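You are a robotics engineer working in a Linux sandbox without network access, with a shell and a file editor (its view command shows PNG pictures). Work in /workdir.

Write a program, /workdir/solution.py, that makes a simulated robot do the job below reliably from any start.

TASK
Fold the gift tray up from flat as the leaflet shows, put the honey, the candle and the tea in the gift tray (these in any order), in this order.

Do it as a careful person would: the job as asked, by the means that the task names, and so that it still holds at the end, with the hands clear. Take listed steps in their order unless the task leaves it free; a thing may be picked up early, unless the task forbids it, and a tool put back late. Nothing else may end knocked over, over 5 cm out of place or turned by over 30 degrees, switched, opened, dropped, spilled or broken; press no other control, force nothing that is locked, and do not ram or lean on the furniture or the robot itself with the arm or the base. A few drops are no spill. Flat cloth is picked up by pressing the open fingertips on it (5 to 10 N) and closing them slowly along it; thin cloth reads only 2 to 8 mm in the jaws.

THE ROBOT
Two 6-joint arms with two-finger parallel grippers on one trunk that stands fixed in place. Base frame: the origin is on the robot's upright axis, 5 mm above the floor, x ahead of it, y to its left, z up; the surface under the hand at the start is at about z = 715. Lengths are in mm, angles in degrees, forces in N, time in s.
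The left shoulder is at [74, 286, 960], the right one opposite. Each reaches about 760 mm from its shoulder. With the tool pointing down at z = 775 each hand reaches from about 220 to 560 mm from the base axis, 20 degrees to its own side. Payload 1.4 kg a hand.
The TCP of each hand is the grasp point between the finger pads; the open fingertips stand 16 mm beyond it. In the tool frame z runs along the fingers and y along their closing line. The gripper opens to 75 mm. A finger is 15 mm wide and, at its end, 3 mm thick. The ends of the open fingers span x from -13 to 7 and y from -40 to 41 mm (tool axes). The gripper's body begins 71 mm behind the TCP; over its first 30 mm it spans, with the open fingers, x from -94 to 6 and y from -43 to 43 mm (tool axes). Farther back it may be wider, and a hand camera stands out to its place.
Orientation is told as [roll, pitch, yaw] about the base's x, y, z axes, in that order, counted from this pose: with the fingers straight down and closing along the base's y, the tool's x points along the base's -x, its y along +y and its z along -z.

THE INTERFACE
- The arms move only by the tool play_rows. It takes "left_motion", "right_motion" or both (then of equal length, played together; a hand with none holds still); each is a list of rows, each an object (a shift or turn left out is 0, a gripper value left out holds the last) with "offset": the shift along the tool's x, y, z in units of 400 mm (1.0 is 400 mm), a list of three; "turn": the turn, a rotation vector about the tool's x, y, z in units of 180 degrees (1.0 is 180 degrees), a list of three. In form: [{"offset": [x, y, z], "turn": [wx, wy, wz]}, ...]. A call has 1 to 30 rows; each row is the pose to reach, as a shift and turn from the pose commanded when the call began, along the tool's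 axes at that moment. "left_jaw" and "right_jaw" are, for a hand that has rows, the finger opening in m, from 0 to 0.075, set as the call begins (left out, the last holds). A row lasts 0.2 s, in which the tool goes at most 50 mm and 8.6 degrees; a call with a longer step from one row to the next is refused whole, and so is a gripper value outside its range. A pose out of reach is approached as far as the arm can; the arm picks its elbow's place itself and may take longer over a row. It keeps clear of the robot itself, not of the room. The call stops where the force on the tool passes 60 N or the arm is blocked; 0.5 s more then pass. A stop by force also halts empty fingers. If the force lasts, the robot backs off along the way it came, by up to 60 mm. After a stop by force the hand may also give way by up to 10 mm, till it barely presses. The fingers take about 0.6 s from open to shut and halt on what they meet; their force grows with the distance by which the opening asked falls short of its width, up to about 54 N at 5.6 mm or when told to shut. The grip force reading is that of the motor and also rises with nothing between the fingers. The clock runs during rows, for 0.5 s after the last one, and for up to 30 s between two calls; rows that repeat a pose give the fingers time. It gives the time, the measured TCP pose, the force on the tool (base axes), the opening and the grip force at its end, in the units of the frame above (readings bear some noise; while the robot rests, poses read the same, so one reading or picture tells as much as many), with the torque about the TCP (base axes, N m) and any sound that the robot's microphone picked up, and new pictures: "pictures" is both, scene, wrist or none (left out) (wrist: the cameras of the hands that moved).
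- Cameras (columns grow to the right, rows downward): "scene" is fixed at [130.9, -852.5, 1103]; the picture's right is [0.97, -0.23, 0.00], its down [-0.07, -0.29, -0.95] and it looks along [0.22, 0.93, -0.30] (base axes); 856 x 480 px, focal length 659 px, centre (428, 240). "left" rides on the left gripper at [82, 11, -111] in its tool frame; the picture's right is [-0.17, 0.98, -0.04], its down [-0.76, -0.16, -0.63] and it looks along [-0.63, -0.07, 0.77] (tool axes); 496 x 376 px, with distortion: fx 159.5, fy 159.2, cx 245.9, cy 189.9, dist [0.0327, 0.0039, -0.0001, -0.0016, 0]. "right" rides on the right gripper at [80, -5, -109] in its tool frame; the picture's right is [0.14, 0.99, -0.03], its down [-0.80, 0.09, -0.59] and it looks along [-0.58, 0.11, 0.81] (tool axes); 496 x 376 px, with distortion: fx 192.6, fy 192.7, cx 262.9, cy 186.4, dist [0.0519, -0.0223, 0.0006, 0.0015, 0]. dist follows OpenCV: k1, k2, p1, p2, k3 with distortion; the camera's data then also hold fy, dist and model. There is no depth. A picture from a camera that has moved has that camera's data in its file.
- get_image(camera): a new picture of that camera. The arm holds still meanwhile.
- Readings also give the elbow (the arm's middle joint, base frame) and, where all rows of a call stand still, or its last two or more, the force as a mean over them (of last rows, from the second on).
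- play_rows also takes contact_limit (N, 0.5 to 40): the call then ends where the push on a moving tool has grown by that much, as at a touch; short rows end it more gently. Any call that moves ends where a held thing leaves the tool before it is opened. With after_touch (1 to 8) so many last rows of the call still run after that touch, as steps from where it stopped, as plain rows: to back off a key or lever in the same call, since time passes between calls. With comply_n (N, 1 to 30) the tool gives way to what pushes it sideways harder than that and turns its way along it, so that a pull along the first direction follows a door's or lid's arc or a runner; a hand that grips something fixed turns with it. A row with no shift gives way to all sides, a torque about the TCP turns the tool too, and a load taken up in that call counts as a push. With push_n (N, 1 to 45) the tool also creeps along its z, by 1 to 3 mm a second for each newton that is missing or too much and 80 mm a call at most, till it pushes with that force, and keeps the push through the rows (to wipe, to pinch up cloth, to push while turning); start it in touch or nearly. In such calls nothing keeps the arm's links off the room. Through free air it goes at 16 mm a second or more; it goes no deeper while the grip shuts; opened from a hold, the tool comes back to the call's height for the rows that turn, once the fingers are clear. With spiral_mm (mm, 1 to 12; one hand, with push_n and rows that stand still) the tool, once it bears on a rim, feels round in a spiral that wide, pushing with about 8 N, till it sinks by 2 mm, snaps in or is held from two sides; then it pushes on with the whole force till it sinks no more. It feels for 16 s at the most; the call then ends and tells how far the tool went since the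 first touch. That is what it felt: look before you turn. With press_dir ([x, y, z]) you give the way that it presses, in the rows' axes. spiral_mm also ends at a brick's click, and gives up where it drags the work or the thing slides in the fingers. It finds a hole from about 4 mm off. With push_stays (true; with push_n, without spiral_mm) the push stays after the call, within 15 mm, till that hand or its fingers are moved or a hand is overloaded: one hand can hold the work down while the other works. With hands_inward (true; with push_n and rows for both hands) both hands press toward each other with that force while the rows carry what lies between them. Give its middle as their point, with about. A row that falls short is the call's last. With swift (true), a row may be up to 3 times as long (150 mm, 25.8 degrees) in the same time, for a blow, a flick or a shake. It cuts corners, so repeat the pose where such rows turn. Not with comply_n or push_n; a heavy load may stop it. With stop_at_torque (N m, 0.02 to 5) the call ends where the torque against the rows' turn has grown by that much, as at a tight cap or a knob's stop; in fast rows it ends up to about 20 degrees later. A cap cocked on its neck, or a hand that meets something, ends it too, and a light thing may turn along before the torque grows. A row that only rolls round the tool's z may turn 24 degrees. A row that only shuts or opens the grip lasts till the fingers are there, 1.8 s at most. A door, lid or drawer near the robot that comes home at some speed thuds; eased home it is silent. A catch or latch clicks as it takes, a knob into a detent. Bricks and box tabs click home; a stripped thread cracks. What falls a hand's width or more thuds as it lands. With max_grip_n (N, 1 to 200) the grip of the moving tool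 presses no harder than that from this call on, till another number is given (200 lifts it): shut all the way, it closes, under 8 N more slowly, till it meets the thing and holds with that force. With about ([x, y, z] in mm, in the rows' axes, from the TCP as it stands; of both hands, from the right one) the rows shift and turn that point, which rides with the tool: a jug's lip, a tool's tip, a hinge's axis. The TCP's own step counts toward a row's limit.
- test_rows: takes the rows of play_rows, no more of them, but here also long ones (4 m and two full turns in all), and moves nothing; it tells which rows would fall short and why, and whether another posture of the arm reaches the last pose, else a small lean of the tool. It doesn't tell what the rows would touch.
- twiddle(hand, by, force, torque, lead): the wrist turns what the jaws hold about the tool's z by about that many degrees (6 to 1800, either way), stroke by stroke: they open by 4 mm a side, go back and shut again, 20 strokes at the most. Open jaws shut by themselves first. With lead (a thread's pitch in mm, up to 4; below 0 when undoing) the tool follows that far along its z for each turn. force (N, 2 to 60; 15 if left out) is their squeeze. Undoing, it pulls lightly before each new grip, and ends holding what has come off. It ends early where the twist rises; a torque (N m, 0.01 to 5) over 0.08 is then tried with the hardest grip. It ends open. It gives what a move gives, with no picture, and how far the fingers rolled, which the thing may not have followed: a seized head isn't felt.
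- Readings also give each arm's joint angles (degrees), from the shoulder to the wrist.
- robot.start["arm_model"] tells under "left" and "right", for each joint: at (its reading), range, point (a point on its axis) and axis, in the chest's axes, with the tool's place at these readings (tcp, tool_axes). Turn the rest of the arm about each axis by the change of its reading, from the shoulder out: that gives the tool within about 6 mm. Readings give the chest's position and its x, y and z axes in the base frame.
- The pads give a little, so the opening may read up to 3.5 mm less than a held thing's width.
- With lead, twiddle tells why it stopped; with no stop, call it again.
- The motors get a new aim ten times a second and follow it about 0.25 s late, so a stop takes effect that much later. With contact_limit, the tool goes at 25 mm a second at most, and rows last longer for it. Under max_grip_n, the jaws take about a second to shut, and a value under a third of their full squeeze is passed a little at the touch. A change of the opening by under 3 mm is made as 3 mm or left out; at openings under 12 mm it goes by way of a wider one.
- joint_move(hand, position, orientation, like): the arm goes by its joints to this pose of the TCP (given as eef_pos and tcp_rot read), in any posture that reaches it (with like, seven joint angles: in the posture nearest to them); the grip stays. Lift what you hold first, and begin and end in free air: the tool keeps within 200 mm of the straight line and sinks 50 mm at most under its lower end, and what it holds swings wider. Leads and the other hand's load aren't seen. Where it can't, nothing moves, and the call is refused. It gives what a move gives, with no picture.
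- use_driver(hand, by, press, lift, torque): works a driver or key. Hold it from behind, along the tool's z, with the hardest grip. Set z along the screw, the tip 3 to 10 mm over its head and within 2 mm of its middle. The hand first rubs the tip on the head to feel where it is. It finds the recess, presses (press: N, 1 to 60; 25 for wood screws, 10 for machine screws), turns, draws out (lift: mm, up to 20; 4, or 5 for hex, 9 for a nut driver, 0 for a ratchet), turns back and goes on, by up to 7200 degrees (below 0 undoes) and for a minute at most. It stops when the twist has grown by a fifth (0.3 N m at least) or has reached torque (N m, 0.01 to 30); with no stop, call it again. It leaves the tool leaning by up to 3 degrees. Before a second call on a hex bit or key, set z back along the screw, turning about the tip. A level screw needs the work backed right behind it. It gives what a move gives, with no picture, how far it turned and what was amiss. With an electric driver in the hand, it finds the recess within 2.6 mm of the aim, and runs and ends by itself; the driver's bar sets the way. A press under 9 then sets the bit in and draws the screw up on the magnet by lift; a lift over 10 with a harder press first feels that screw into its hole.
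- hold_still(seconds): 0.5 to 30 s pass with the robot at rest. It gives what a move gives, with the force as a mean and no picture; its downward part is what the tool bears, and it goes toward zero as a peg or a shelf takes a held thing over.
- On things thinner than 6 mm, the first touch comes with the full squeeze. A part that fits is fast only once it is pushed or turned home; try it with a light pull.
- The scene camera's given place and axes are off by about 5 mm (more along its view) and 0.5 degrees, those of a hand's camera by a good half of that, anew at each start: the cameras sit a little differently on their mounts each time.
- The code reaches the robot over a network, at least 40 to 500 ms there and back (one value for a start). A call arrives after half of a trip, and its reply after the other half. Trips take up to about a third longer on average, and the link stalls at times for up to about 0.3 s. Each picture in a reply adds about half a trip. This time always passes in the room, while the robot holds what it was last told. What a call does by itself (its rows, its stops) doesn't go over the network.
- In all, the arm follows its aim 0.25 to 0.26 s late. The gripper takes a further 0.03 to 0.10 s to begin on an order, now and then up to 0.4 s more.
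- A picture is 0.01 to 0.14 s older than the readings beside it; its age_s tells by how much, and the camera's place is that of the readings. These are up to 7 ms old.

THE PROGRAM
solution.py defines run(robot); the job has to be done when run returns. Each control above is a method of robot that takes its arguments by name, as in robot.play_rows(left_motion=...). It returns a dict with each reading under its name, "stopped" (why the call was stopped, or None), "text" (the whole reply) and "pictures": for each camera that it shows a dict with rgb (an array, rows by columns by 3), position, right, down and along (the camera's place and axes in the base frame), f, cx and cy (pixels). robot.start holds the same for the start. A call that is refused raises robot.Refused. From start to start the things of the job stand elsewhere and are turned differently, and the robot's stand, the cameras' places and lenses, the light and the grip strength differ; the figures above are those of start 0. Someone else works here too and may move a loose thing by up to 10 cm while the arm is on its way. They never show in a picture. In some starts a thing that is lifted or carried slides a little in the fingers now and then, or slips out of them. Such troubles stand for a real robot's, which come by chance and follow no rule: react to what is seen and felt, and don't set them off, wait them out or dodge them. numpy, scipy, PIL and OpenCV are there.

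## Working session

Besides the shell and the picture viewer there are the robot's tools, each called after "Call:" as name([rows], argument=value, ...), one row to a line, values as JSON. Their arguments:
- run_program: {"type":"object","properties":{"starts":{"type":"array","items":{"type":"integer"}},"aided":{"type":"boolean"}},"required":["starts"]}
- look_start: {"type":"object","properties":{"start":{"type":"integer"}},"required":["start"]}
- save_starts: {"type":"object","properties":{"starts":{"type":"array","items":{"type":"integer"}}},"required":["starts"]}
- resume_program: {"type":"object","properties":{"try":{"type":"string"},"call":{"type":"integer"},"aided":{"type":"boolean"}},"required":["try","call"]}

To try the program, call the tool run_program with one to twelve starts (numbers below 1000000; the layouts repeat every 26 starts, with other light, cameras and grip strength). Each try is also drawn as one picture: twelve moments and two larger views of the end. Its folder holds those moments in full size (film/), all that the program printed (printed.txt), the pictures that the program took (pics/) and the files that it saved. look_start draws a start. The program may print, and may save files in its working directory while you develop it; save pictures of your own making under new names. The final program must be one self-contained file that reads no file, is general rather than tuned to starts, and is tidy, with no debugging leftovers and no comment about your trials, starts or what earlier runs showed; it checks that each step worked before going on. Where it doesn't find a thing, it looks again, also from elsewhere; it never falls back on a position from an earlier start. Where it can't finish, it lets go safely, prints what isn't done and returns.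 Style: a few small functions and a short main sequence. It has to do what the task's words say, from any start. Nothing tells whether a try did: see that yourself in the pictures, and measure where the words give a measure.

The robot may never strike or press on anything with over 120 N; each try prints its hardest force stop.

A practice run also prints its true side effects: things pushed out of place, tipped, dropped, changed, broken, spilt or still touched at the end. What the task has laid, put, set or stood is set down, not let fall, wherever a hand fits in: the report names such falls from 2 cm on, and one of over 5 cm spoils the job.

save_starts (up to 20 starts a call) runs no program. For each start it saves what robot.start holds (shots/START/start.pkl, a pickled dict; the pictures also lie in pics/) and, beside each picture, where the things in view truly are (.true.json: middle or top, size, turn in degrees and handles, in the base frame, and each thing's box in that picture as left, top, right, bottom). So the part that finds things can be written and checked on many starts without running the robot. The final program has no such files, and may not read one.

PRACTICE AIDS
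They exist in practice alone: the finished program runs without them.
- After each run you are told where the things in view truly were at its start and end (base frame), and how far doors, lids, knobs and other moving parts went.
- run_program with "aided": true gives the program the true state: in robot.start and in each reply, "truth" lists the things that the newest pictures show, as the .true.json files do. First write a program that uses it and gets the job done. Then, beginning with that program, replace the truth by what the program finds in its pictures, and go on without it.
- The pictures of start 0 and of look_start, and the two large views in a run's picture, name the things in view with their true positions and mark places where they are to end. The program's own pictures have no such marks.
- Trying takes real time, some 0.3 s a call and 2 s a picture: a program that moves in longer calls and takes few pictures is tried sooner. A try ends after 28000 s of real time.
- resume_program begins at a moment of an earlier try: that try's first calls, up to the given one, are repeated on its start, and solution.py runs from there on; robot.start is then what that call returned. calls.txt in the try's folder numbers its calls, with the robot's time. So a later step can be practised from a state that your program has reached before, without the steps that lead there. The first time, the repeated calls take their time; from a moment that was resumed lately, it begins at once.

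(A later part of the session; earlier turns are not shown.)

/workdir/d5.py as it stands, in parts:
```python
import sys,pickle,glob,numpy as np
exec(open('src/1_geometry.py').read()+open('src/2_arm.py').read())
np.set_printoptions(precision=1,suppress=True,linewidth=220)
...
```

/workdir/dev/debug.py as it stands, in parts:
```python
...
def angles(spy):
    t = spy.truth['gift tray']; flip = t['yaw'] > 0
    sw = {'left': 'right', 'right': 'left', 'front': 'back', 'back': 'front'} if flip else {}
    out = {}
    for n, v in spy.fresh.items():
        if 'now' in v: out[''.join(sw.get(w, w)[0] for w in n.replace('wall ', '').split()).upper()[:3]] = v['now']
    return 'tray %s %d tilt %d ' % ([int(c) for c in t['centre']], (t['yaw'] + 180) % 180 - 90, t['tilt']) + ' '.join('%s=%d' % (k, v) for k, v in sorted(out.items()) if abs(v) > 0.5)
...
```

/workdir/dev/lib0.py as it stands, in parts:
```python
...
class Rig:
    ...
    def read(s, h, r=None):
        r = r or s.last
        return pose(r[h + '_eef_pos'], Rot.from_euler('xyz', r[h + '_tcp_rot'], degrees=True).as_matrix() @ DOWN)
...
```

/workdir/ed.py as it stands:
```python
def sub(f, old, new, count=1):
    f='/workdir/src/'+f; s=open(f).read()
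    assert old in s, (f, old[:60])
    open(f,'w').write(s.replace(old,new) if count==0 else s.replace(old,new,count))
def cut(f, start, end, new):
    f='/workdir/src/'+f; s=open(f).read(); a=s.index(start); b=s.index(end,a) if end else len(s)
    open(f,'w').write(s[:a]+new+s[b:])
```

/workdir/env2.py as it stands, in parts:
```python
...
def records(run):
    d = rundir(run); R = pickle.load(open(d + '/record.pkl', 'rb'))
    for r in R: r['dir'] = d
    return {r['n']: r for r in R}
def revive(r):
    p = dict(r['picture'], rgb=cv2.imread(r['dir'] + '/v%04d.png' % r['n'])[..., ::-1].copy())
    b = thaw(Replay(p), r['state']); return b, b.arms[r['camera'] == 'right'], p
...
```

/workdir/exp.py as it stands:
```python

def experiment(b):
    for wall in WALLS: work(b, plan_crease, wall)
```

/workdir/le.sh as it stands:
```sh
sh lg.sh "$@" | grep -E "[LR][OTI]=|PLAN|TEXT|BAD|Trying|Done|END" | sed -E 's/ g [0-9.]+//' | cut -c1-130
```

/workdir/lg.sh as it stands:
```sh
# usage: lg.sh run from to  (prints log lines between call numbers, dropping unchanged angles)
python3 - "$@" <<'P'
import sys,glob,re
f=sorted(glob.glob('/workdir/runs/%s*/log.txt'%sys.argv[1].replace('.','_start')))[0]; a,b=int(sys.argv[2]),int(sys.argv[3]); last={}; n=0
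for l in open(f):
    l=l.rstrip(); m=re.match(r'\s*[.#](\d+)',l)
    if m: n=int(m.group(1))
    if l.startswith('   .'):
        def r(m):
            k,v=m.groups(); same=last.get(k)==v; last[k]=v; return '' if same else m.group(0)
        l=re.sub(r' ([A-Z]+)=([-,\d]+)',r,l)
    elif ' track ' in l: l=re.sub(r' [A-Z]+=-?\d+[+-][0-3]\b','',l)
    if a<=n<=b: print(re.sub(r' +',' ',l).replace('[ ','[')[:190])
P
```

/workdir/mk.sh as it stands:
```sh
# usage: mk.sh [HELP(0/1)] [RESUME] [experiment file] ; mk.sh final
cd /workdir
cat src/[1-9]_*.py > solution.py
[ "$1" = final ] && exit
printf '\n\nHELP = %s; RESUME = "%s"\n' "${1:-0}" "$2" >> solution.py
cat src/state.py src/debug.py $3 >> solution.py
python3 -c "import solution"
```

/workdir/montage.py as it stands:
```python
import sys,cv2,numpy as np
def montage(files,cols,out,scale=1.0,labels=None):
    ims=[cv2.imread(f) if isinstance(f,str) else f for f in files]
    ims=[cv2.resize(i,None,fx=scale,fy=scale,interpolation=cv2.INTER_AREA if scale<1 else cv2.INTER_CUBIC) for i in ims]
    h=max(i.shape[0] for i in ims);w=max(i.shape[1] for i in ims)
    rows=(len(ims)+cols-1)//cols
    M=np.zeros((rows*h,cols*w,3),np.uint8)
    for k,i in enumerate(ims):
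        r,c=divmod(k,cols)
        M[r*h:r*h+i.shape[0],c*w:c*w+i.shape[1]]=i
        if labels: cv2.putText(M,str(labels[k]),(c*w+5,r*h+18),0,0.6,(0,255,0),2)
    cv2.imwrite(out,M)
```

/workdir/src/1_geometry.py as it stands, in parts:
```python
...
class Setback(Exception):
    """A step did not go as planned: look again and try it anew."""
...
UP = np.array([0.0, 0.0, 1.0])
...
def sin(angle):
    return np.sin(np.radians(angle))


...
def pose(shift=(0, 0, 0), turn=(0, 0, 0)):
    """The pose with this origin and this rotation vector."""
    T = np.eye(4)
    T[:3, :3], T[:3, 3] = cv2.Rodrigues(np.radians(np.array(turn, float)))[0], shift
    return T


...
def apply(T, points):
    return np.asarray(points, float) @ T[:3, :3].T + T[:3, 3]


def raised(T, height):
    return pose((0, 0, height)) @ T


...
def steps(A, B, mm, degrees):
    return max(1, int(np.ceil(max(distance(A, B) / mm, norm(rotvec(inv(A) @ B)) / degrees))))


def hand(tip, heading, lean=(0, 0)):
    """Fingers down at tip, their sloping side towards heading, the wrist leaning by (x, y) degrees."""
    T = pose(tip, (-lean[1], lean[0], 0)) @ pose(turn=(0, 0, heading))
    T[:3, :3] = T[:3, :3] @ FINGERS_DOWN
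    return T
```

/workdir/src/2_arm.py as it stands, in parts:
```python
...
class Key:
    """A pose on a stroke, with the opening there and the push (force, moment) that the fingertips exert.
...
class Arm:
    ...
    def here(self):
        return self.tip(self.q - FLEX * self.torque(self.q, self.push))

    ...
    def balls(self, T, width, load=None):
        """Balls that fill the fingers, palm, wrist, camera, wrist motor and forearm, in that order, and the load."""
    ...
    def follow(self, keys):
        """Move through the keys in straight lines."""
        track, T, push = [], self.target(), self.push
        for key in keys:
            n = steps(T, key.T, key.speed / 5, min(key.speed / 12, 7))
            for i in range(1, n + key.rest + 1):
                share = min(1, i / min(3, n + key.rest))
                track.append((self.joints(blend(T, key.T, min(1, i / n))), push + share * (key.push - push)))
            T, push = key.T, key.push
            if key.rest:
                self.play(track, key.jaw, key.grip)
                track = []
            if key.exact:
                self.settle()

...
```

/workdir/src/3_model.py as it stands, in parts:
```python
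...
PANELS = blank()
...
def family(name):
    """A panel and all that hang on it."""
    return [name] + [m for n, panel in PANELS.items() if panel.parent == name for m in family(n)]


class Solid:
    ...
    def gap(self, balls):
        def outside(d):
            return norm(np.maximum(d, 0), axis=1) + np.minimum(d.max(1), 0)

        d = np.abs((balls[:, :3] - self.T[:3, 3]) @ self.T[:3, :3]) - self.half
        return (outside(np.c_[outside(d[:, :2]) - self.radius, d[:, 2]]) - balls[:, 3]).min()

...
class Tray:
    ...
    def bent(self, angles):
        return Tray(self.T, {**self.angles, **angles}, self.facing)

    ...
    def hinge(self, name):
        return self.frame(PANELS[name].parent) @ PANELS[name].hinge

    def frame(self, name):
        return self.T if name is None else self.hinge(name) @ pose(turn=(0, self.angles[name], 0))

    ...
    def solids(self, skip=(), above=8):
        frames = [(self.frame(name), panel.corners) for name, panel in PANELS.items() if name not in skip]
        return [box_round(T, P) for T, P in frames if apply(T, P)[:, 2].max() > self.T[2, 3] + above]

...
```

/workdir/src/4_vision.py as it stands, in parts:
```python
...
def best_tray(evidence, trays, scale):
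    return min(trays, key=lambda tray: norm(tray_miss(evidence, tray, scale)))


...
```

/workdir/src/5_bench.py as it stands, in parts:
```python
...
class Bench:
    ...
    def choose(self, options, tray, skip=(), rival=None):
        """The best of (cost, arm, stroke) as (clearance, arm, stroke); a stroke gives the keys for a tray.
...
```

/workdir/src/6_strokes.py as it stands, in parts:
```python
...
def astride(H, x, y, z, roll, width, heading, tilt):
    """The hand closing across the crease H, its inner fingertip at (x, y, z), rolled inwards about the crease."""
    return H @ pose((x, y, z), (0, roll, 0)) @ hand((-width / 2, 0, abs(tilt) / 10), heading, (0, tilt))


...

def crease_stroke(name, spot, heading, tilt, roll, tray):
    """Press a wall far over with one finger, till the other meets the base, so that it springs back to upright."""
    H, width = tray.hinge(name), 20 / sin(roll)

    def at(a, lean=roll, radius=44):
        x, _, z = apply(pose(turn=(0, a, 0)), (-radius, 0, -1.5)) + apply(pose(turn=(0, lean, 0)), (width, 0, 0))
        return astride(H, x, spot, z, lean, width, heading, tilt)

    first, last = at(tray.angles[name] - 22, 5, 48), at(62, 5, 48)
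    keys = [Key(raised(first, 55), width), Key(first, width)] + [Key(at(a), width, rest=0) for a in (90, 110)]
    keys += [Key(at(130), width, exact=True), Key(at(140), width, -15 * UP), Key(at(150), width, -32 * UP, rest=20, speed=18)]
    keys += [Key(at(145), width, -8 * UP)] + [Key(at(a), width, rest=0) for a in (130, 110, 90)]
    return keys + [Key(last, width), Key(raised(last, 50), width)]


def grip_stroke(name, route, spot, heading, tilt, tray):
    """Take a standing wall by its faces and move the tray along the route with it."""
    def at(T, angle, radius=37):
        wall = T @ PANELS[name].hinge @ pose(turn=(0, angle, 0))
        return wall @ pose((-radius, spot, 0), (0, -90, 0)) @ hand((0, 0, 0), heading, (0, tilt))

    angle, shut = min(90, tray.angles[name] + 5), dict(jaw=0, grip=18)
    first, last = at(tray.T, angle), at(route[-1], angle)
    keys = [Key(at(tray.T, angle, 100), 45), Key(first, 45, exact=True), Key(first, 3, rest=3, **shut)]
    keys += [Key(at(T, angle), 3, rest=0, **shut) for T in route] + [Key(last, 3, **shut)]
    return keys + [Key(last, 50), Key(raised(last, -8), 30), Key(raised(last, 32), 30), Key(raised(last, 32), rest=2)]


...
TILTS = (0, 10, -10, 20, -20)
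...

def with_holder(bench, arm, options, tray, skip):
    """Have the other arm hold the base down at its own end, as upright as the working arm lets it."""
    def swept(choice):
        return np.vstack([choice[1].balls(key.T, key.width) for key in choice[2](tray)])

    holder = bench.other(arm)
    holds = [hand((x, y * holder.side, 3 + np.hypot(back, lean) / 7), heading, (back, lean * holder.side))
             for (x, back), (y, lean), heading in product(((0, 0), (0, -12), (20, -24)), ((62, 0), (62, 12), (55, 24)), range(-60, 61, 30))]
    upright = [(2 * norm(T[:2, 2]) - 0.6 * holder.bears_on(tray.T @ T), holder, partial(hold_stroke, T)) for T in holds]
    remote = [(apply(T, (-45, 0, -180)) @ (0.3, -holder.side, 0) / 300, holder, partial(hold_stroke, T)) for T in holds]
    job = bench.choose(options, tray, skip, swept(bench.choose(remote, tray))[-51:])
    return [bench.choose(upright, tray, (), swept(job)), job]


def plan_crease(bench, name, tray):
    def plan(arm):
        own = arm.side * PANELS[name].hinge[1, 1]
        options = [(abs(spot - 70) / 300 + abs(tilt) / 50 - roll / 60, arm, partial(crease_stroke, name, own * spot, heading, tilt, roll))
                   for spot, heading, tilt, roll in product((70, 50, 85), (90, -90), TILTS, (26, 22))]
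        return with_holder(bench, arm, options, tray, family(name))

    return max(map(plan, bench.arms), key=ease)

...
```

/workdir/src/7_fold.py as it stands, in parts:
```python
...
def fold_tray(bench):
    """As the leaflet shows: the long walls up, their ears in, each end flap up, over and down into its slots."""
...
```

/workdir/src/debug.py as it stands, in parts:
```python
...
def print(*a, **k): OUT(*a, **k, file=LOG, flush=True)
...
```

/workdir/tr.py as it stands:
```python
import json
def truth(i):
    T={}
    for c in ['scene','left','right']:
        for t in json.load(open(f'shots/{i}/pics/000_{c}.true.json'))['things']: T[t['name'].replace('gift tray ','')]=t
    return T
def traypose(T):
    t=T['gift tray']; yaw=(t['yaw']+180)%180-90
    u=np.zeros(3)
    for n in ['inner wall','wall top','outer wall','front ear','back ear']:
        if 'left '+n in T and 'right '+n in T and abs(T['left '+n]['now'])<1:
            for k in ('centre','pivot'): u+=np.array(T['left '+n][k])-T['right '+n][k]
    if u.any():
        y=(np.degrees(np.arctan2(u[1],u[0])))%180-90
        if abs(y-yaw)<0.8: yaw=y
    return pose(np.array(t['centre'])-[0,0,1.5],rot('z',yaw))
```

View /workdir/runs/053_start1/film.png

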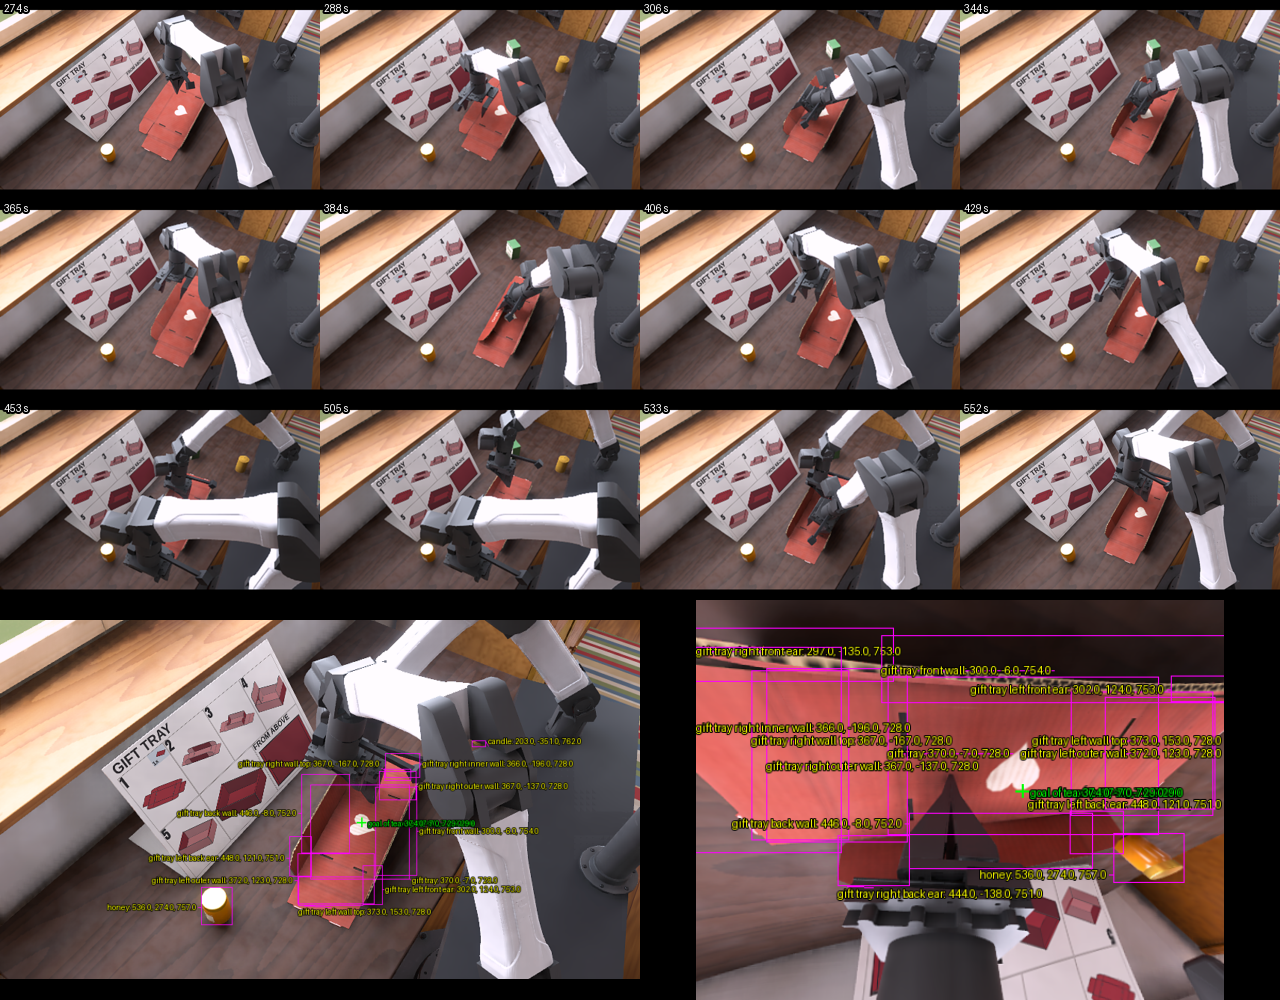

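```bash
cd /workdir && pkill -f c9.py; tail -n +11 c9.out; python3 - <<'P'
from ed import *
cut('6_strokes.py','    H, width = tray.hinge(name), 20','def grip_stroke','''    H, width = tray.hinge(name), 13.5 / sin(roll)

    def at(a, radius, lean=roll):
        x, _, z = apply(pose(turn=(0, a, 0)), (-radius, 0, -1.5)) + apply(pose(turn=(0, lean, 0)), (width, 0, 0))
        return astride(H, x, spot, z, lean, width, heading, tilt)

    first, last, push = at(tray.angles[name] - 28, 44, 5), at(55, 44, 5), H[:3, 0] / 6 - UP
    sweep = [Key(at(a, radius), width, rest=0) for a, radius in ((90, 33), (115, 35))]
    keys = [Key(raised(first, 60), width), Key(first, width), *sweep, Key(at(132, 40), width, exact=True)]
    keys += [Key(at(142, 40), width, 15 * push), Key(at(155, 40), width, 32 * push, rest=20, speed=18)]
    return keys + [Key(at(150, 40), width, 8 * push), *sweep[::-1], Key(last, width), Key(raised(last, 55), width)]


''')
sub('6_strokes.py','TILTS, (26, 22))]','TILTS, (20, 16))]')
P
sh mk.sh 1 051_start1/s192 exp.py
```

```text
(no output)
```

Call:
resume_program(try="051_start1", call=192, aided=true)

```text
start 1: the program ran to its end; ended at 536 s after 48 calls; force stops 1, the hardest at 110 N; side effects: gift is still touched; gift back is still touched; picture: runs/054_start1/film.png
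truly, at the start (base frame, mm): gift tray middle [331.0, 6.0, 728.0], turned -126.0 degrees; honey middle [536.0, 274.0, 757.0], turned 123.0 degrees; gift tray inside top [334.0, 3.0, 729.0], turned -126.0 degrees; candle middle [203.0, -351.0, 762.0], turned 82.0 degrees; tea middle [441.0, -353.0, 762.0], turned 138.0 degrees; gift tray right back ear middle [328.0, -153.0, 728.0], turned to 0.0 degrees (shut 90.0, open 0.0); gift tray front wall middle [256.0, 61.0, 728.0], turned to 0.0 degrees (shut 90.0, open 0.0); gift tray right front ear middle [180.0, -44.0, 728.0], turned to 0.0 degrees (shut 90.0, open 0.0); gift tray right outer wall middle [254.0, -99.0, 728.0], turned to 0.0 degrees (shut 90.0, open 0.0); gift tray left front ear middle [333.0, 164.0, 728.0], turned to 0.0 degrees (shut 90.0, open 0.0); gift tray left outer wall middle [408.0, 110.0, 728.0], turned to 0.0 degrees (shut 90.0, open 0.0); gift tray back wall middle [406.0, -50.0, 728.0], turned to 0.0 degrees (shut 90.0, open 0.0); gift tray right wall top middle [236.0, -123.0, 728.0], turned to 0.0 degrees (shut 90.0, open 0.0); gift tray right inner wall middle [219.0, -147.0, 728.0], turned to 0.0 degrees (shut 90.0, open 0.0); gift tray left wall top middle [425.0, 134.0, 728.0], turned to 0.0 degrees (shut 90.0, open 0.0); gift tray left back ear middle [481.0, 56.0, 728.0], turned to 0.0 degrees (shut 90.0, open 0.0)
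truly, at the end (base frame, mm): gift tray middle [354.0, 0.0, 728.0], turned -107.0 degrees; honey middle [536.0, 274.0, 757.0], turned 123.0 degrees; gift tray inside top [358.0, -1.0, 729.0], turned -107.0 degrees; candle middle [203.0, -351.0, 762.0], turned 82.0 degrees; tea middle [441.0, -353.0, 762.0], turned 138.0 degrees; gift tray right back ear middle [375.0, -141.0, 752.0], turned to -0.9 degrees (shut 90.0, open 0.0); gift tray left outer wall middle [391.0, 125.0, 728.0], turned to 0.9 degrees (shut 90.0, open 0.0); gift tray right outer wall middle [316.0, -124.0, 728.0], turned to 0.5 degrees (shut 90.0, open 0.0); gift tray back wall middle [412.0, -17.0, 754.0], turned to 103.0 degrees (shut 90.0, open 0.0); gift tray left back ear middle [450.0, 106.0, 752.0], turned to -1.1 degrees (shut 90.0, open 0.0); gift tray front wall middle [290.0, 19.0, 754.0], turned to 90.1 degrees (shut 90.0, open 0.0); gift tray right wall top middle [308.0, -153.0, 728.0], turned to -0.0 degrees (shut 90.0, open 0.0); gift tray left wall top middle [400.0, 153.0, 728.0], turned to -0.0 degrees (shut 90.0, open 0.0); gift tray left front ear middle [313.0, 144.0, 753.0], turned to -28.2 degrees (shut 90.0, open 0.0); gift tray right inner wall middle [299.0, -181.0, 728.0], turned to -0.0 degrees (shut 90.0, open 0.0); gift tray left inner wall middle [408.0, 181.0, 729.0], turned to -0.0 degrees (shut 90.0, open 0.0)
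truly, parts that move: gift tray right back ear turns from 90 (shut) to 0 (open) degrees: 0 at the start, -1.2 to 0 on the way, -0.9 at the end; gift tray front wall turns from 90 (shut) to 0 (open) degrees: 0 at the start, 0 to 153.6 on the way, 90.1 at the end; gift tray right front ear turns from 90 (shut) to 0 (open) degrees: 0 at the start, -54.7 to 0.2 on the way, -27.9 at the end; gift tray right outer wall turns from 90 (shut) to 0 (open) degrees: 0 at the start, 0 to 0.5 on the way, 0.5 at the end; gift tray left front ear turns from 90 (shut) to 0 (open) degrees: 0 at the start, -54.7 to 0.2 on the way, -28.2 at the end; gift tray left outer wall turns from 90 (shut) to 0 (open) degrees: 0 at the start, 0 to 0.9 on the way, 0.9 at the end; gift tray back wall turns from 90 (shut) to 0 (open) degrees: 0 at the start, 0 to 103 on the way, 103 at the end; gift tray right wall top turns from 90 (shut) to 0 (open) degrees: 0 at the start, 0 to 0 on the way, -0 at the end
#217 BAD
END calls 240 time 536.2 cpu 4
```

```bash
cd /workdir; sh lg.sh 054 192 400 | sed -E 's/ g [0-9.]+//' | grep -E "W=|PLAN|TEXT|rror|Setback" | cut -c1-150
```

```text
#192 t434 PLAN 1.0 r hold_stroke [] + 1.0 l crease_stroke ['front wall', np.float64(85.0), -90, 20, 20]
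 .193 l [-90 344 196] err [-2 2 -1] F [3 -1 0] w 0.0 (370,-9,-2) FW=78 BW=77 LBE=-1 RBE=-1
 .207 l [-34 87 26] err [-13 2 -2] F [-6 1 1] w 39.2 (371,-9,-2) FW=111
 .208 l [-28 88 29] err [-6 3 2] F [-1 -1 0] w 39.2 (373,-8,-3) FW=112
 .211 l [-14 88 18] err [3 3 -4] F [-4 0 15] w 39.5 (373,-8,-3) FW=139 LFE=-8 RFE=-8
 .212 l [-5 86 14] err [7 1 -1] F [-7 0 34] w 39.2 (374,-7,-4) FW=153 LFE=-54 RFE=-54
 .213 l [-9 89 13] err [5 4 -4] F [0 -1 5] w 39.2 (374,-7,-4) FW=150 LFE=-48 RFE=-48
 .214 l [-65 84 37] err [8 -1 0] F [3 -1 -1] w 38.9 (374,-7,-4) FW=90 LFE=-28 RFE=-28
#217 track (374,-7,-4) d[4.3 1.4 -1. ] 3.0 tilt0 FW=90-20 LFE=-28+28 RFE=-28+28
#217 t488 PLAN 1.0 l hold_stroke [] + 1.0 r crease_stroke ['back wall', np.float64(85.0), -90, 10, 20]
 .235 r [38 -87 33] err [16 -2 7] F [6 0 -2] w 39.2 (366,-7,-8) BW=94
 .236 r [33 -87 33] err [11 -2 7] F [6 0 -1] w 39.2 (364,-6,-9) BW=95
 .239 r [31 -88 29] err [14 -3 8] F [4 -6 22] w 40.0 (362,-5,-10) BW=96
#240 TEXT stops so far: 1, the hardest at 110 N
#240 TEXT stopped in row 21 (right hand): the force on the tool passed its limit at 110 N (the readings are from after the stop); the commanded pose i
 .240 r [17 -85 9] err [0 0 0] F [0 1 5] w 38.9 (354,0,-17) BW=103 RFE=-27
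 raise Setback(self.reply["stopped"] or "the %s arm fell short of a pose" % self.name)
<run_path>.Setback: stopped in row 21 (right hand): the force on the tool passed its limit at 110 N (the readings are from after the stop); the comman
```

```bash
cd /workdir && python3 - <<'P'
exec(open('env2.py').read())
R=records('054'); b,_,_=revive(R[max(R)]); a=b.arms[0]
print(max(R), (inv(b.tray.T)@a.here()).round(2))
for th in (80,90,95,100,135): print(th,[round(s.gap(a.balls(a.here(),0))) for s in b.tray.bent({'back wall':th}).solids([n for n in PANELS if n!='back wall'])])
P
sed -n '/^def seek_tray/,/^def find_leaflet/p' src/4_vision.py; cat d1.py
```

```text
232 [[-1.   0.   0.   1.5]
 [ 0.   1.  -0.2 60.5]
 [-0.  -0.2 -1.   1.9]
 [ 0.   0.   0.   1. ]]
80 [6]
90 [6]
95 [3]
100 [-1]
135 [2]
def seek_tray(evidence, tray, reach, swivel):
    """The tray's likeliest place within this shift and turn."""
    shifts, turns = np.arange(-reach, reach + 1, 30), np.arange(-swivel, swivel + 1, 15)
    return best_tray(evidence, (tray.moved(tray.T @ pose((x, y, 0), (0, 0, a)))
                                for x, y, a in product(shifts, shifts, turns)), 8)


def misfit(view, shapes, miss):
    """The share of a thing's image and its near surround that disagrees with the picture."""
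    drawn = view.draw(shapes, 2)
    in_sight = 1 - cv2.resize(np.float32(view.hidden), drawn.shape[::-1])
    return np.square(miss)[blur(drawn, 3).ravel() > 0.02].sum() / (1 + (drawn * in_sight).sum())


def tray_misfit(evidence, tray):
    return misfit(evidence.view, tray.shapes(evidence.view.T[:3, 3]), tray_miss(evidence, tray, 2))


def level(T):
    return pose(T[:3, 3], (0, 0, bearing(T[:3, 0])))


def mean_map(views, colour, heights):
    """How much of the colour the views show, on average, over each cell of the grid."""
    total = sum(view.overhead(colour(view), z) for view in views for z in heights) / len(heights)
    return total[..., 0] / (total[..., 1] + 0.5)


def find_leaflet(views, tray):
exec(open('env2.py').read())
ims=[]
for arg in sys.argv[1:]:
    run,ns=arg.split(':'); R=records(run)
    for n in eval(ns+','):
        b,a,p=revive(R[n]); L=R[n]['load'] and build(Solid,R[n]['load']); v=b.view(R[n]['camera'],load=L)
        try:
            if 'worked' in R[n]: track(b,a,R[n]['worked'],L)
        except Setback as e: print(e)
        print(n,tray_report(b.tray,R[n]['truth']) if R[n]['truth'] else {short(k):round(x) for k,x in b.tray.angles.items()},'%.3f'%tray_misfit(b.tray_evidence(v),b.tray))
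        ims.append(drawn(b,v,p))
        if os.environ.get('C'): ims.append(colours(v))
montage(ims,min(3,len(ims)) if len(ims)!=4 else 2,'m1.png',1.2 if len(ims)>4 else 1.5)
```

```bash
cd /workdir && sed -n '1,/^def seek_tray/p' src/4_vision.py; python3 d1.py 054:217 051:305,350 052:350
```

```text
# ---------------------------------------------------------------- seeing

CELL = 5
GRID = np.dstack(np.mgrid[50:900:CELL, -700:700:CELL])


def camera_pose(picture):
    T = pose(picture["position"])
    T[:3, :3] = Rotation.from_matrix(np.transpose([picture[k] for k in ("right", "down", "along")])).as_matrix()
    return T


def blur(image, sigma):
    return cv2.GaussianBlur(np.float32(image), (0, 0), sigma)


def ramp(value, low, high):
    return np.clip((value - low) / (high - low), 0, 1)


class View:
    """An undistorted picture from the pose T. covers hide parts of it; the patches tops are mostly table and card."""

    def __init__(self, picture, T, covers, tops):
        self.T = T
        self.K = np.array([[picture["f"], 0, picture["cx"] - 0.5],
                           [0, picture.get("fy", picture["f"]), picture["cy"] - 0.5], [0, 0, 1]])
        rgb = np.float32(picture["rgb"])
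        rgb = cv2.undistort(np.dstack([rgb, np.ones_like(rgb[..., 0])]), self.K, np.float64(picture.get("dist", [0] * 5)))
        self.rgb, self.size = rgb[..., :3], np.array(rgb.shape[1::-1])
        self.hidden = np.maximum(rgb[..., 3] < 0.99, self.draw([(P, 1) for P in covers]))
        self.sort_colours(tops)

    def sort_colours(self, tops):
        """Balance the colours so that the table is grey, then rate each pixel from 0 to 1 for each colour."""
        def redness(rgb):
            r, g, b = cv2.split(rgb)
            return (r - g - 0.7 * np.maximum(g - b, 0)) / (r + 80)

        top = self.draw([(P, 1) for P in tops]) > self.hidden
        top |= top.sum() < 2000
        red = redness(self.rgb)
        table = top & (red < max(0.6 * np.percentile(red[top], 90), np.percentile(red[top], 10), 0.17))
        self.balanced = self.rgb * np.float32(65 / (1 + np.median(self.rgb[table], axis=0)))
        r, g, b = cv2.split(self.balanced)
        red = redness(self.balanced)
        self.red = ramp(red / np.median(np.r_[red[top & (red > 0.1)], [0.25] * 200]), 0.2, 0.8)
        self.yellow = ramp((np.minimum(r, (r + g) / 2) - b) / (g + 80), 0.12, 0.26) * (1 - self.red)
        self.green = ramp((g - np.maximum(r, b)) / (g + 80), 0.03, 0.08) * (1 - self.yellow)
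        self.bright = ramp(g, 90, 125) * (1 - self.red)

    def pixels(self, P):
        return (P / np.maximum(P[..., 2:], 1)) @ self.K[:2].T

    def draw(self, shapes, scale=1):
        """Paint (convex body, value) pairs as the camera would see them, at 1 / scale of its size."""
        size, M = self.size // scale, inv(self.T)
        canvas = np.zeros(3 * size[::-1], np.uint8)
        for points, value in shapes:
            P = apply(M, points)
            if P[:, 2].min() < 5:
                a, b = P[P[:, 2] >= 5][:, None], P[P[:, 2] < 5]
                P = np.vstack([a[:, 0], *(a + (b - a) * (a[..., 2:] - 5) / (a[..., 2:] - b[:, 2:]))])
            if len(P):
                corners = np.int32((self.pixels(P) + 0.5) * 24 / scale - 3.5)
                cv2.fillConvexPoly(canvas, cv2.convexHull(corners), int(255 * value), shift=3)
        return cv2.resize(canvas, size.tolist(), interpolation=cv2.INTER_AREA) / np.float32(255)

    def shows(self, points):
        """How far each point is in sight, from 0 to 1."""
        uv = np.float32(np.clip(self.pixels(apply(inv(self.T), points)), -9, 9999))
        return cv2.remap(np.float32(1 - self.hidden), uv[None], None, cv2.INTER_LINEAR)[0]

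    def overhead(self, image, z):
        """The image laid out on the level z of the grid, and where that is in sight."""
        P = apply(inv(self.T), np.dstack([GRID, np.full(GRID.shape[:2], z)]))
        seen = np.float32(np.dstack([image * (1 - self.hidden), 1 - self.hidden]))
        return cv2.remap(seen, np.float32(np.clip(self.pixels(P), -9, 9999)), None, cv2.INTER_LINEAR)


class Evidence:
    """What a view says about where a thing shows: not where it is hidden, nor where look-alikes are."""

    def __init__(self, view, seen, hidden, alike, maybe=0):
        self.view = view
        low = seen * (1 - view.hidden) * (1 - view.draw([(P, 1) for P in alike]))
        high = np.minimum(1, seen + maybe + view.hidden + view.draw([(P, 1) for P in hidden]))
        self.bounds = {s: [blur(cv2.resize(np.float32(b), (view.size // s).tolist(), interpolation=cv2.INTER_AREA), 1)
                           for b in (low, high)] for s in (1, 2, 4, 8)}

    def miss(self, shapes, scale):
        drawn = blur(self.view.draw(shapes, scale), 1)
        return (drawn - np.clip(drawn, *self.bounds[scale])).ravel()


def refine(miss, spread, scales):
    """The changes (mm or degrees, expected within spread) that make miss(changes, scale) least, coarse to fine."""
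    x, prior = np.zeros(len(spread)), 6 / np.square(spread)
    for scale in scales:
        for _ in range(6):
            J = np.array([miss(x + d, scale) - miss(x - d, scale) for d in np.eye(len(x)) * scale / 2]) / scale
            step = np.linalg.solve(J @ J.T + np.diag(prior), J @ miss(x, scale) + prior * x)
            x -= step
            if np.abs(step).max() < 0.25 * scale:
                break
    return x


def tray_miss(evidence, tray, scale):
    return evidence.miss(tray.shapes(evidence.view.T[:3, 3]), scale)


def best_tray(evidence, trays, scale):
    return min(trays, key=lambda tray: norm(tray_miss(evidence, tray, scale)))


def fit_tray(evidence, tray, spread, creases, scales):
    """Fit the tray's pose and the creases, each given with its spread."""
    def changed(x):
        return tray.moved(tray.T @ twist(x)).bent({n: tray.angles[n] + d for n, d in zip(creases, x[6:])})

    return changed(refine(lambda x, s: tray_miss(evidence, changed(x), s), [*spread, *creases.values()], scales))


def seek_creases(evidence, tray, name):
    """The likeliest angles of a panel that has been worked on and of those that hang on it."""
    if "outer" in name:
        grid = product(range(0, 101, 10), range(0, 91, 15), (0, 30, 60, 90, 110))
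        return best_tray(evidence, (tray.bent(dict(zip(family(name), angles))) for angles in grid), 2)
    if "ear" in name:
        return best_tray(evidence, (tray.bent({name: a}) for a in range(-42, 125, 4)), 2)
    tray = best_tray(evidence, (tray.bent({**dict.fromkeys(family(name), 0), name: a}) for a in range(0, 105, 4)), 2)
    for ear in family(name)[1:] * (tray.angles[name] > 75):  # closing a wall far over bends its ears back
        tray = best_tray(evidence, (tray.bent({ear: a}) for a in range(-40, 1, 4)), 2)
    return tray


def seek_tray(evidence, tray, reach, swivel):
217 (374,-7,-4) d[ 4.3  1.4 -1. ] 3.0 tilt0 FW=90-20 BW=77+3 LFE=-28+28 LBE=-1+0 RFE=-28+28 RBE=-1-1 0.071
305 (374,-6,-1) d[1.8 2.8 1. ] 2.4 tilt0 FW=78+1 BW=73+3 LFE=85+0 LBE=74+0 LT=28-28 LI=0+32 RFE=84-1 RBE=82+0 0.003
350 (381,-3,0) d[1.1 1.7 0.6] 1.5 tilt0 FW=81+1 BW=77+1 LFE=85-1 LBE=81-7 LO=52-5 LT=30+42 LI=66-39 RFE=84-1 RBE=67+15 0.005
350 (377,-1,-1) d[0.2 1.5 0.9] 1.9 tilt0 FW=66+2 BW=65+6 LFE=100-12 LBE=100-26 LO=61+1 LT=67-50 LI=1+53 RFE=84-1 RBE=71+11 0.006
```

View /workdir/m1.png

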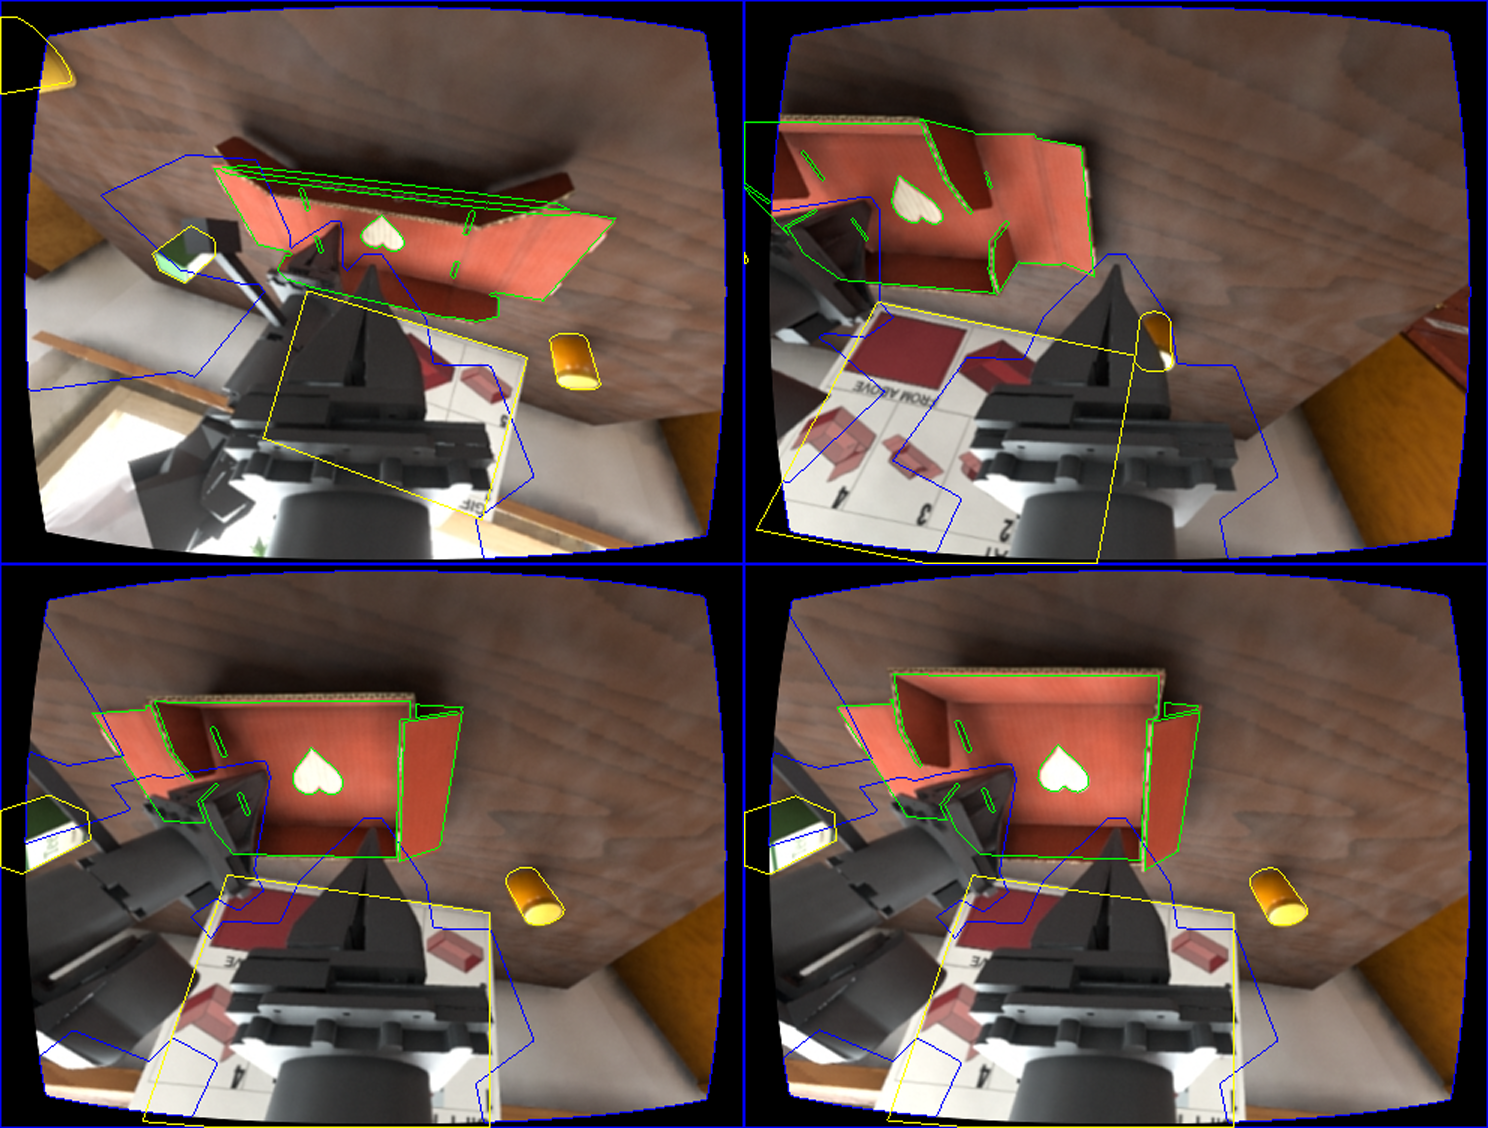

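```bash
cd /workdir && python3 - <<'P'
from ed import *
cut('6_strokes.py','    H, width = tray.hinge(name), 13.5','def grip_stroke','''    H, width = tray.hinge(name), 13.5 / sin(roll)

    def key(a, radius, lean=roll, width=width, force=0, height=0, **how):
        x, _, z = apply(pose(turn=(0, a, 0)), (-radius, 0, -1.5)) + apply(pose(turn=(0, lean, 0)), (width, 0, 0))
        return Key(astride(H, x, spot, z + height, lean, width, heading, tilt), width, force * (H[:3, 0] / 8 - UP), **how)

    come = [key(40, 50, 0, 65, height=58), key(40, 50, 0, 65), key(85, 35, 0, rest=0), key(115, 36, 10, rest=0)]
    press = [key(132, 40, exact=True), key(142, 40, force=15), key(155, 40, force=32, rest=20, speed=18), key(150, 40, force=8)]
    return come + press + come[::-1]


''')
sub('6_strokes.py','def with_holder(bench, arm, options, tray, skip):','def with_holder(bench, arm, options, tray, skip, swing=()):')
sub('6_strokes.py','''as upright as the working arm lets it."""''','''as upright as the working arm and the balls swing let it."""''')
sub('6_strokes.py','''    holds = [hand((x, y * holder.side, 3 + np.hypot(back, lean) / 7), heading, (back, lean * holder.side))
             for (x, back), (y, lean), heading in product(((0, 0), (0, -12), (20, -24)), ((62, 0), (62, 12), (55, 24)), range(-60, 61, 30))]''',
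'''    places = product(((0, 0), (0, -12), (20, -24), (-25, 0)), ((62, 0), (62, 12), (55, 24)), range(-60, 61, 30))
    holds = [hand((x, y * holder.side, 3 + np.hypot(back, lean) / 7), heading, (back, lean * holder.side))
             for (x, back), (y, lean), heading in places]''')
sub('6_strokes.py','return [bench.choose(upright, tray, (), swept(job)), job]','return [bench.choose(upright, tray, (), np.vstack([swept(job), *swing])), job]')
sub('6_strokes.py','''        return with_holder(bench, arm, options, tray, family(name))

    return max''','''        return with_holder(bench, arm, options, tray, family(name), swing)

    edge = np.linspace((-53.5, -100, 0), (-53.5, 100, 0), 21)
    swing = [(*p, -8) for a in range(95, 156, 12) for p in apply(tray.bent({name: a}).frame(name), edge)]
    return max''')
sub('2_arm.py','''        for key in keys:
            n = steps(T, key.T''','''        for key in keys:
            if key.push[2] < -20 <= push[2] and (self.here() - key.T)[2, 3] > 14:
                self.adrift = True
                raise Setback("the %s hand is held up above the place where it is to press" % self.name)
            n = steps(T, key.T''')
cut('4_vision.py','    tray = best_tray(evidence, (tray.bent({**dict.fromkeys','def seek_tray','''    grid = [(a, b, b) for a in range(0, 105, 4) for b in range(0, -49 if a > 75 else -1, -8)]  # a hard crease bends the ears back
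    return best_tray(evidence, (tray.bent(dict(zip(family(name), angles))) for angles in grid), 2)


''')
cut('4_vision.py','    if "outer" in name:\n        grid','    return best_tray(evidence, (tray.bent(dict(zip(family(name), angles))) for angles in grid), 2)\n\n\ndef seek_tray','''    if "outer" in name:
        grid = product(range(0, 101, 10), range(0, 91, 15), (0, 30, 60, 90, 110))
    elif "ear" in name:
        grid = product(range(-50, 125, 4))
    else:  # a hard crease bends a wall's ears back
        grid = [(a, b, b) for a in range(0, 105, 4) for b in range(0, -49 if a > 75 else -1, -8)]
''')
P
python3 d1.py 054:217; sh mk.sh 1 051_start1/s192 exp.py
```

```text
217 (374,-7,-4) d[ 5.2  1.8 -1. ] 2.8 tilt0 FW=90-4 BW=77+3 LFE=-28+3 LBE=-1+0 RFE=-28+0 RBE=-1-1 0.032
```

Call:
resume_program(try="051_start1", call=192, aided=true)

```text
start 1: the program ran to its end; ended at 548 s after 53 calls; force stops 0; side effects: gift is still touched; picture: runs/055_start1/film.png
truly, at the start (base frame, mm): gift tray middle [331.0, 6.0, 728.0], turned -126.0 degrees; honey middle [536.0, 274.0, 757.0], turned 123.0 degrees; gift tray inside top [334.0, 3.0, 729.0], turned -126.0 degrees; candle middle [203.0, -351.0, 762.0], turned 82.0 degrees; tea middle [441.0, -353.0, 762.0], turned 138.0 degrees; gift tray right back ear middle [328.0, -153.0, 728.0], turned to 0.0 degrees (shut 90.0, open 0.0); gift tray front wall middle [256.0, 61.0, 728.0], turned to 0.0 degrees (shut 90.0, open 0.0); gift tray right front ear middle [180.0, -44.0, 728.0], turned to 0.0 degrees (shut 90.0, open 0.0); gift tray right outer wall middle [254.0, -99.0, 728.0], turned to 0.0 degrees (shut 90.0, open 0.0); gift tray left front ear middle [333.0, 164.0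, 728.0], turned to 0.0 degrees (shut 90.0, open 0.0); gift tray left outer wall middle [408.0, 110.0, 728.0], turned to 0.0 degrees (shut 90.0, open 0.0); gift tray back wall middle [406.0, -50.0, 728.0], turned to 0.0 degrees (shut 90.0, open 0.0); gift tray right wall top middle [236.0, -123.0, 728.0], turned to 0.0 degrees (shut 90.0, open 0.0); gift tray right inner wall middle [219.0, -147.0, 728.0], turned to 0.0 degrees (shut 90.0, open 0.0); gift tray left wall top middle [425.0, 134.0, 728.0], turned to 0.0 degrees (shut 90.0, open 0.0); gift tray left back ear middle [481.0, 56.0, 728.0], turned to 0.0 degrees (shut 90.0, open 0.0)
truly, at the end (base frame, mm): gift tray middle [368.0, -14.0, 728.0], turned -93.0 degrees; honey middle [536.0, 274.0, 757.0], turned 123.0 degrees; gift tray inside top [372.0, -14.0, 729.0], turned -93.0 degrees; candle middle [203.0, -351.0, 762.0], turned 82.0 degrees; tea middle [441.0, -353.0, 762.0], turned 138.0 degrees; gift tray left outer wall middle [375.0, 116.0, 728.0], turned to 0.0 degrees (shut 90.0, open 0.0); gift tray front wall middle [303.0, -11.0, 754.0], turned to 91.6 degrees (shut 90.0, open 0.0); gift tray left front ear middle [293.0, 115.0, 753.0], turned to -32.9 degrees (shut 90.0, open 0.0); gift tray left wall top middle [376.0, 146.0, 728.0], turned to -0.0 degrees (shut 90.0, open 0.0); gift tray back wall middle [435.0, -17.0, 754.0], turned to 89.7 degrees (shut 90.0, open 0.0); gift tray left back ear middle [455.0, 108.0, 753.0], turned to -26.9 degrees (shut 90.0, open 0.0); gift tray left inner wall middle [378.0, 175.0, 728.0], turned to -0.0 degrees (shut 90.0, open 0.0); gift tray right back ear middle [442.0, -144.0, 753.0], turned to -26.9 degrees (shut 90.0, open 0.0); gift tray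 right outer wall middle [362.0, -144.0, 728.0], turned to 0.2 degrees (shut 90.0, open 0.0); gift tray right front ear middle [280.0, -134.0, 753.0], turned to -32.8 degrees (shut 90.0, open 0.0); gift tray right wall top middle [360.0, -174.0, 728.0], turned to -0.0 degrees (shut 90.0, open 0.0)
truly, parts that move: gift tray right back ear turns from 90 (shut) to 0 (open) degrees: 0 at the start, -51.7 to 0 on the way, -26.9 at the end; gift tray front wall turns from 90 (shut) to 0 (open) degrees: 0 at the start, 0 to 155.7 on the way, 91.6 at the end; gift tray right front ear turns from 90 (shut) to 0 (open) degrees: 0 at the start, -61.6 to 0.2 on the way, -32.8 at the end; gift tray right outer wall turns from 90 (shut) to 0 (open) degrees: 0 at the start, 0 to 0.2 on the way, 0.2 at the end; gift tray left front ear turns from 90 (shut) to 0 (open) degrees: 0 at the start, -61.6 to 0.2 on the way, -32.9 at the end; gift tray left outer wall turns from 90 (shut) to 0 (open) degrees: 0 at the start, 0 to 0.6 on the way, 0 at the end; gift tray back wall turns from 90 (shut) to 0 (open) degrees: 0 at the start, 0 to 152.7 on the way, 89.7 at the end; gift tray right wall top turns from 90 (shut) to 0 (open) degrees: 0 at the start, 0 to 0 on the way, -0 at the end
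END calls 245 time 547.0 cpu 6
```

```bash
cd /workdir; sh lg.sh 055 192 400 | sed -E 's/ g [0-9.]+//' | grep -E "W=|PLAN|TEXT|rror|Setback|BAD" | cut -c1-150
```

```text
#192 t434 PLAN 0.5 l hold_stroke [] + 1.0 r crease_stroke ['front wall', np.float64(-85.0), 90, -20, 20]
 .193 l [-2 59 93] err [-2 4 -3] F [3 -2 -1] w 0.0 (370,-9,-2) FW=78 BW=77 LBE=-1 RBE=-1
 .207 r [-32 -85 27] err [-10 0 0] F [-5 0 1] w 39.5 (370,-10,-1) FW=111
 .208 r [-27 -85 28] err [-5 0 1] F [-5 -1 1] w 39.5 (372,-10,0) FW=112
 .211 r [-12 -85 19] err [5 0 -4] F [-3 1 14] w 39.8 (372,-10,0) FW=139 LFE=-10 RFE=-10
 .212 r [-3 -83 14] err [9 2 -1] F [-7 1 35] w 39.8 (373,-10,0) FW=155 LFE=-61 RFE=-61
 .213 r [-8 -84 12] err [6 1 -6] F [2 1 3] w 39.8 (373,-10,0) FW=152 LFE=-54 RFE=-54
 .214 r [-66 -84 35] err [8 1 1] F [3 1 -2] w 64.7 (375,-10,1) FW=91 LFE=-32 RFE=-32
#217 track (375,-10,1) d[4.7 2.4 -0.6] 1.6 tilt0 FW=91-4
#217 t486 PLAN 0.7 l hold_stroke [] + 0.9 r crease_stroke ['back wall', np.float64(85.0), -90, 0, 16]
 .235 r [22 -88 26] err [5 -3 1] F [4 1 -2] w 49.3 (368,-14,-3) BW=109
 .237 r [21 -87 27] err [4 -2 2] F [1 -3 0] w 49.3 (368,-14,-3) BW=110
 .239 r [9 -86 18] err [-3 -1 -3] F [2 -3 15] w 49.8 (368,-14,-3) BW=140 LBE=-12 RBE=-12
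 .240 r [4 -89 13] err [-3 -4 0] F [6 -1 37] w 49.8 (368,-14,-3) BW=152 LBE=-51 RBE=-51
 .241 r [8 -85 13] err [-1 0 -3] F [2 -2 4] w 49.6 (368,-14,-3) BW=146 LBE=-35 RBE=-35
 .242 r [66 -85 33] err [-7 0 1] F [-4 -3 1] w 65.5 (368,-14,-3) BW=89 LBE=-26 RBE=-26
```

```bash
cd /workdir && cp src/6_strokes.py old/6_strokes_055.py && python3 - <<'P'
from ed import *
cut('6_strokes.py','def crease_stroke','def grip_stroke','''def crease_stroke(name, spot, heading, tilt, lean, tray):
    """Press a wall far over with one finger, till the other meets the table, so that it springs back to upright."""
    def key(angle, radius, share=1, force=0, height=0, **how):
        x, _, z = apply(pose(turn=(0, angle, 0)), (-radius, 0, -1.5))
        width = share * 17 / sin(lean)
        T = astride(H, x - 3, spot, z + height, -lean * (0.5 + share / 2), width, heading, tilt)
        return Key(T, width, force * (H[:3, 0] / 10 - UP), **how)

    H = tray.hinge(name)
    come = [key(38, 50, 0, height=58), key(38, 50, 0), key(85, 39, 0), key(110, 39, 0.5), key(130, 39)]
    press = [key(142, 39, force=15), key(155, 39, force=32, rest=20, speed=18), key(150, 39, force=8)]
    return come + press + come[::-1]


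''')
sub('6_strokes.py','abs(tilt) / 50 - roll / 60, arm, partial(crease_stroke, name, own * spot, heading, tilt, roll))','abs(tilt) / 50 - lean / 60, arm, partial(crease_stroke, name, own * spot, heading, tilt, lean))')
sub('6_strokes.py','for spot, heading, tilt, roll in product((70, 50, 85), (90, -90), TILTS, (20, 16))]','for spot, heading, tilt, lean in product((45, 65, 85), (90, -90), TILTS, (20, 14))]')
sub('6_strokes.py','abs(spot - 70) / 300','spot / 300')
open('exp.py','w').write('''
def experiment(b):
    fold_tray(b)
''')
P
sh mk.sh 1 051_start1/s192 exp.py; (OMP_NUM_THREADS=1 python3 c9.py 'range(26)' > c9.out 2>&1 &)
```

```text
(no output)
```

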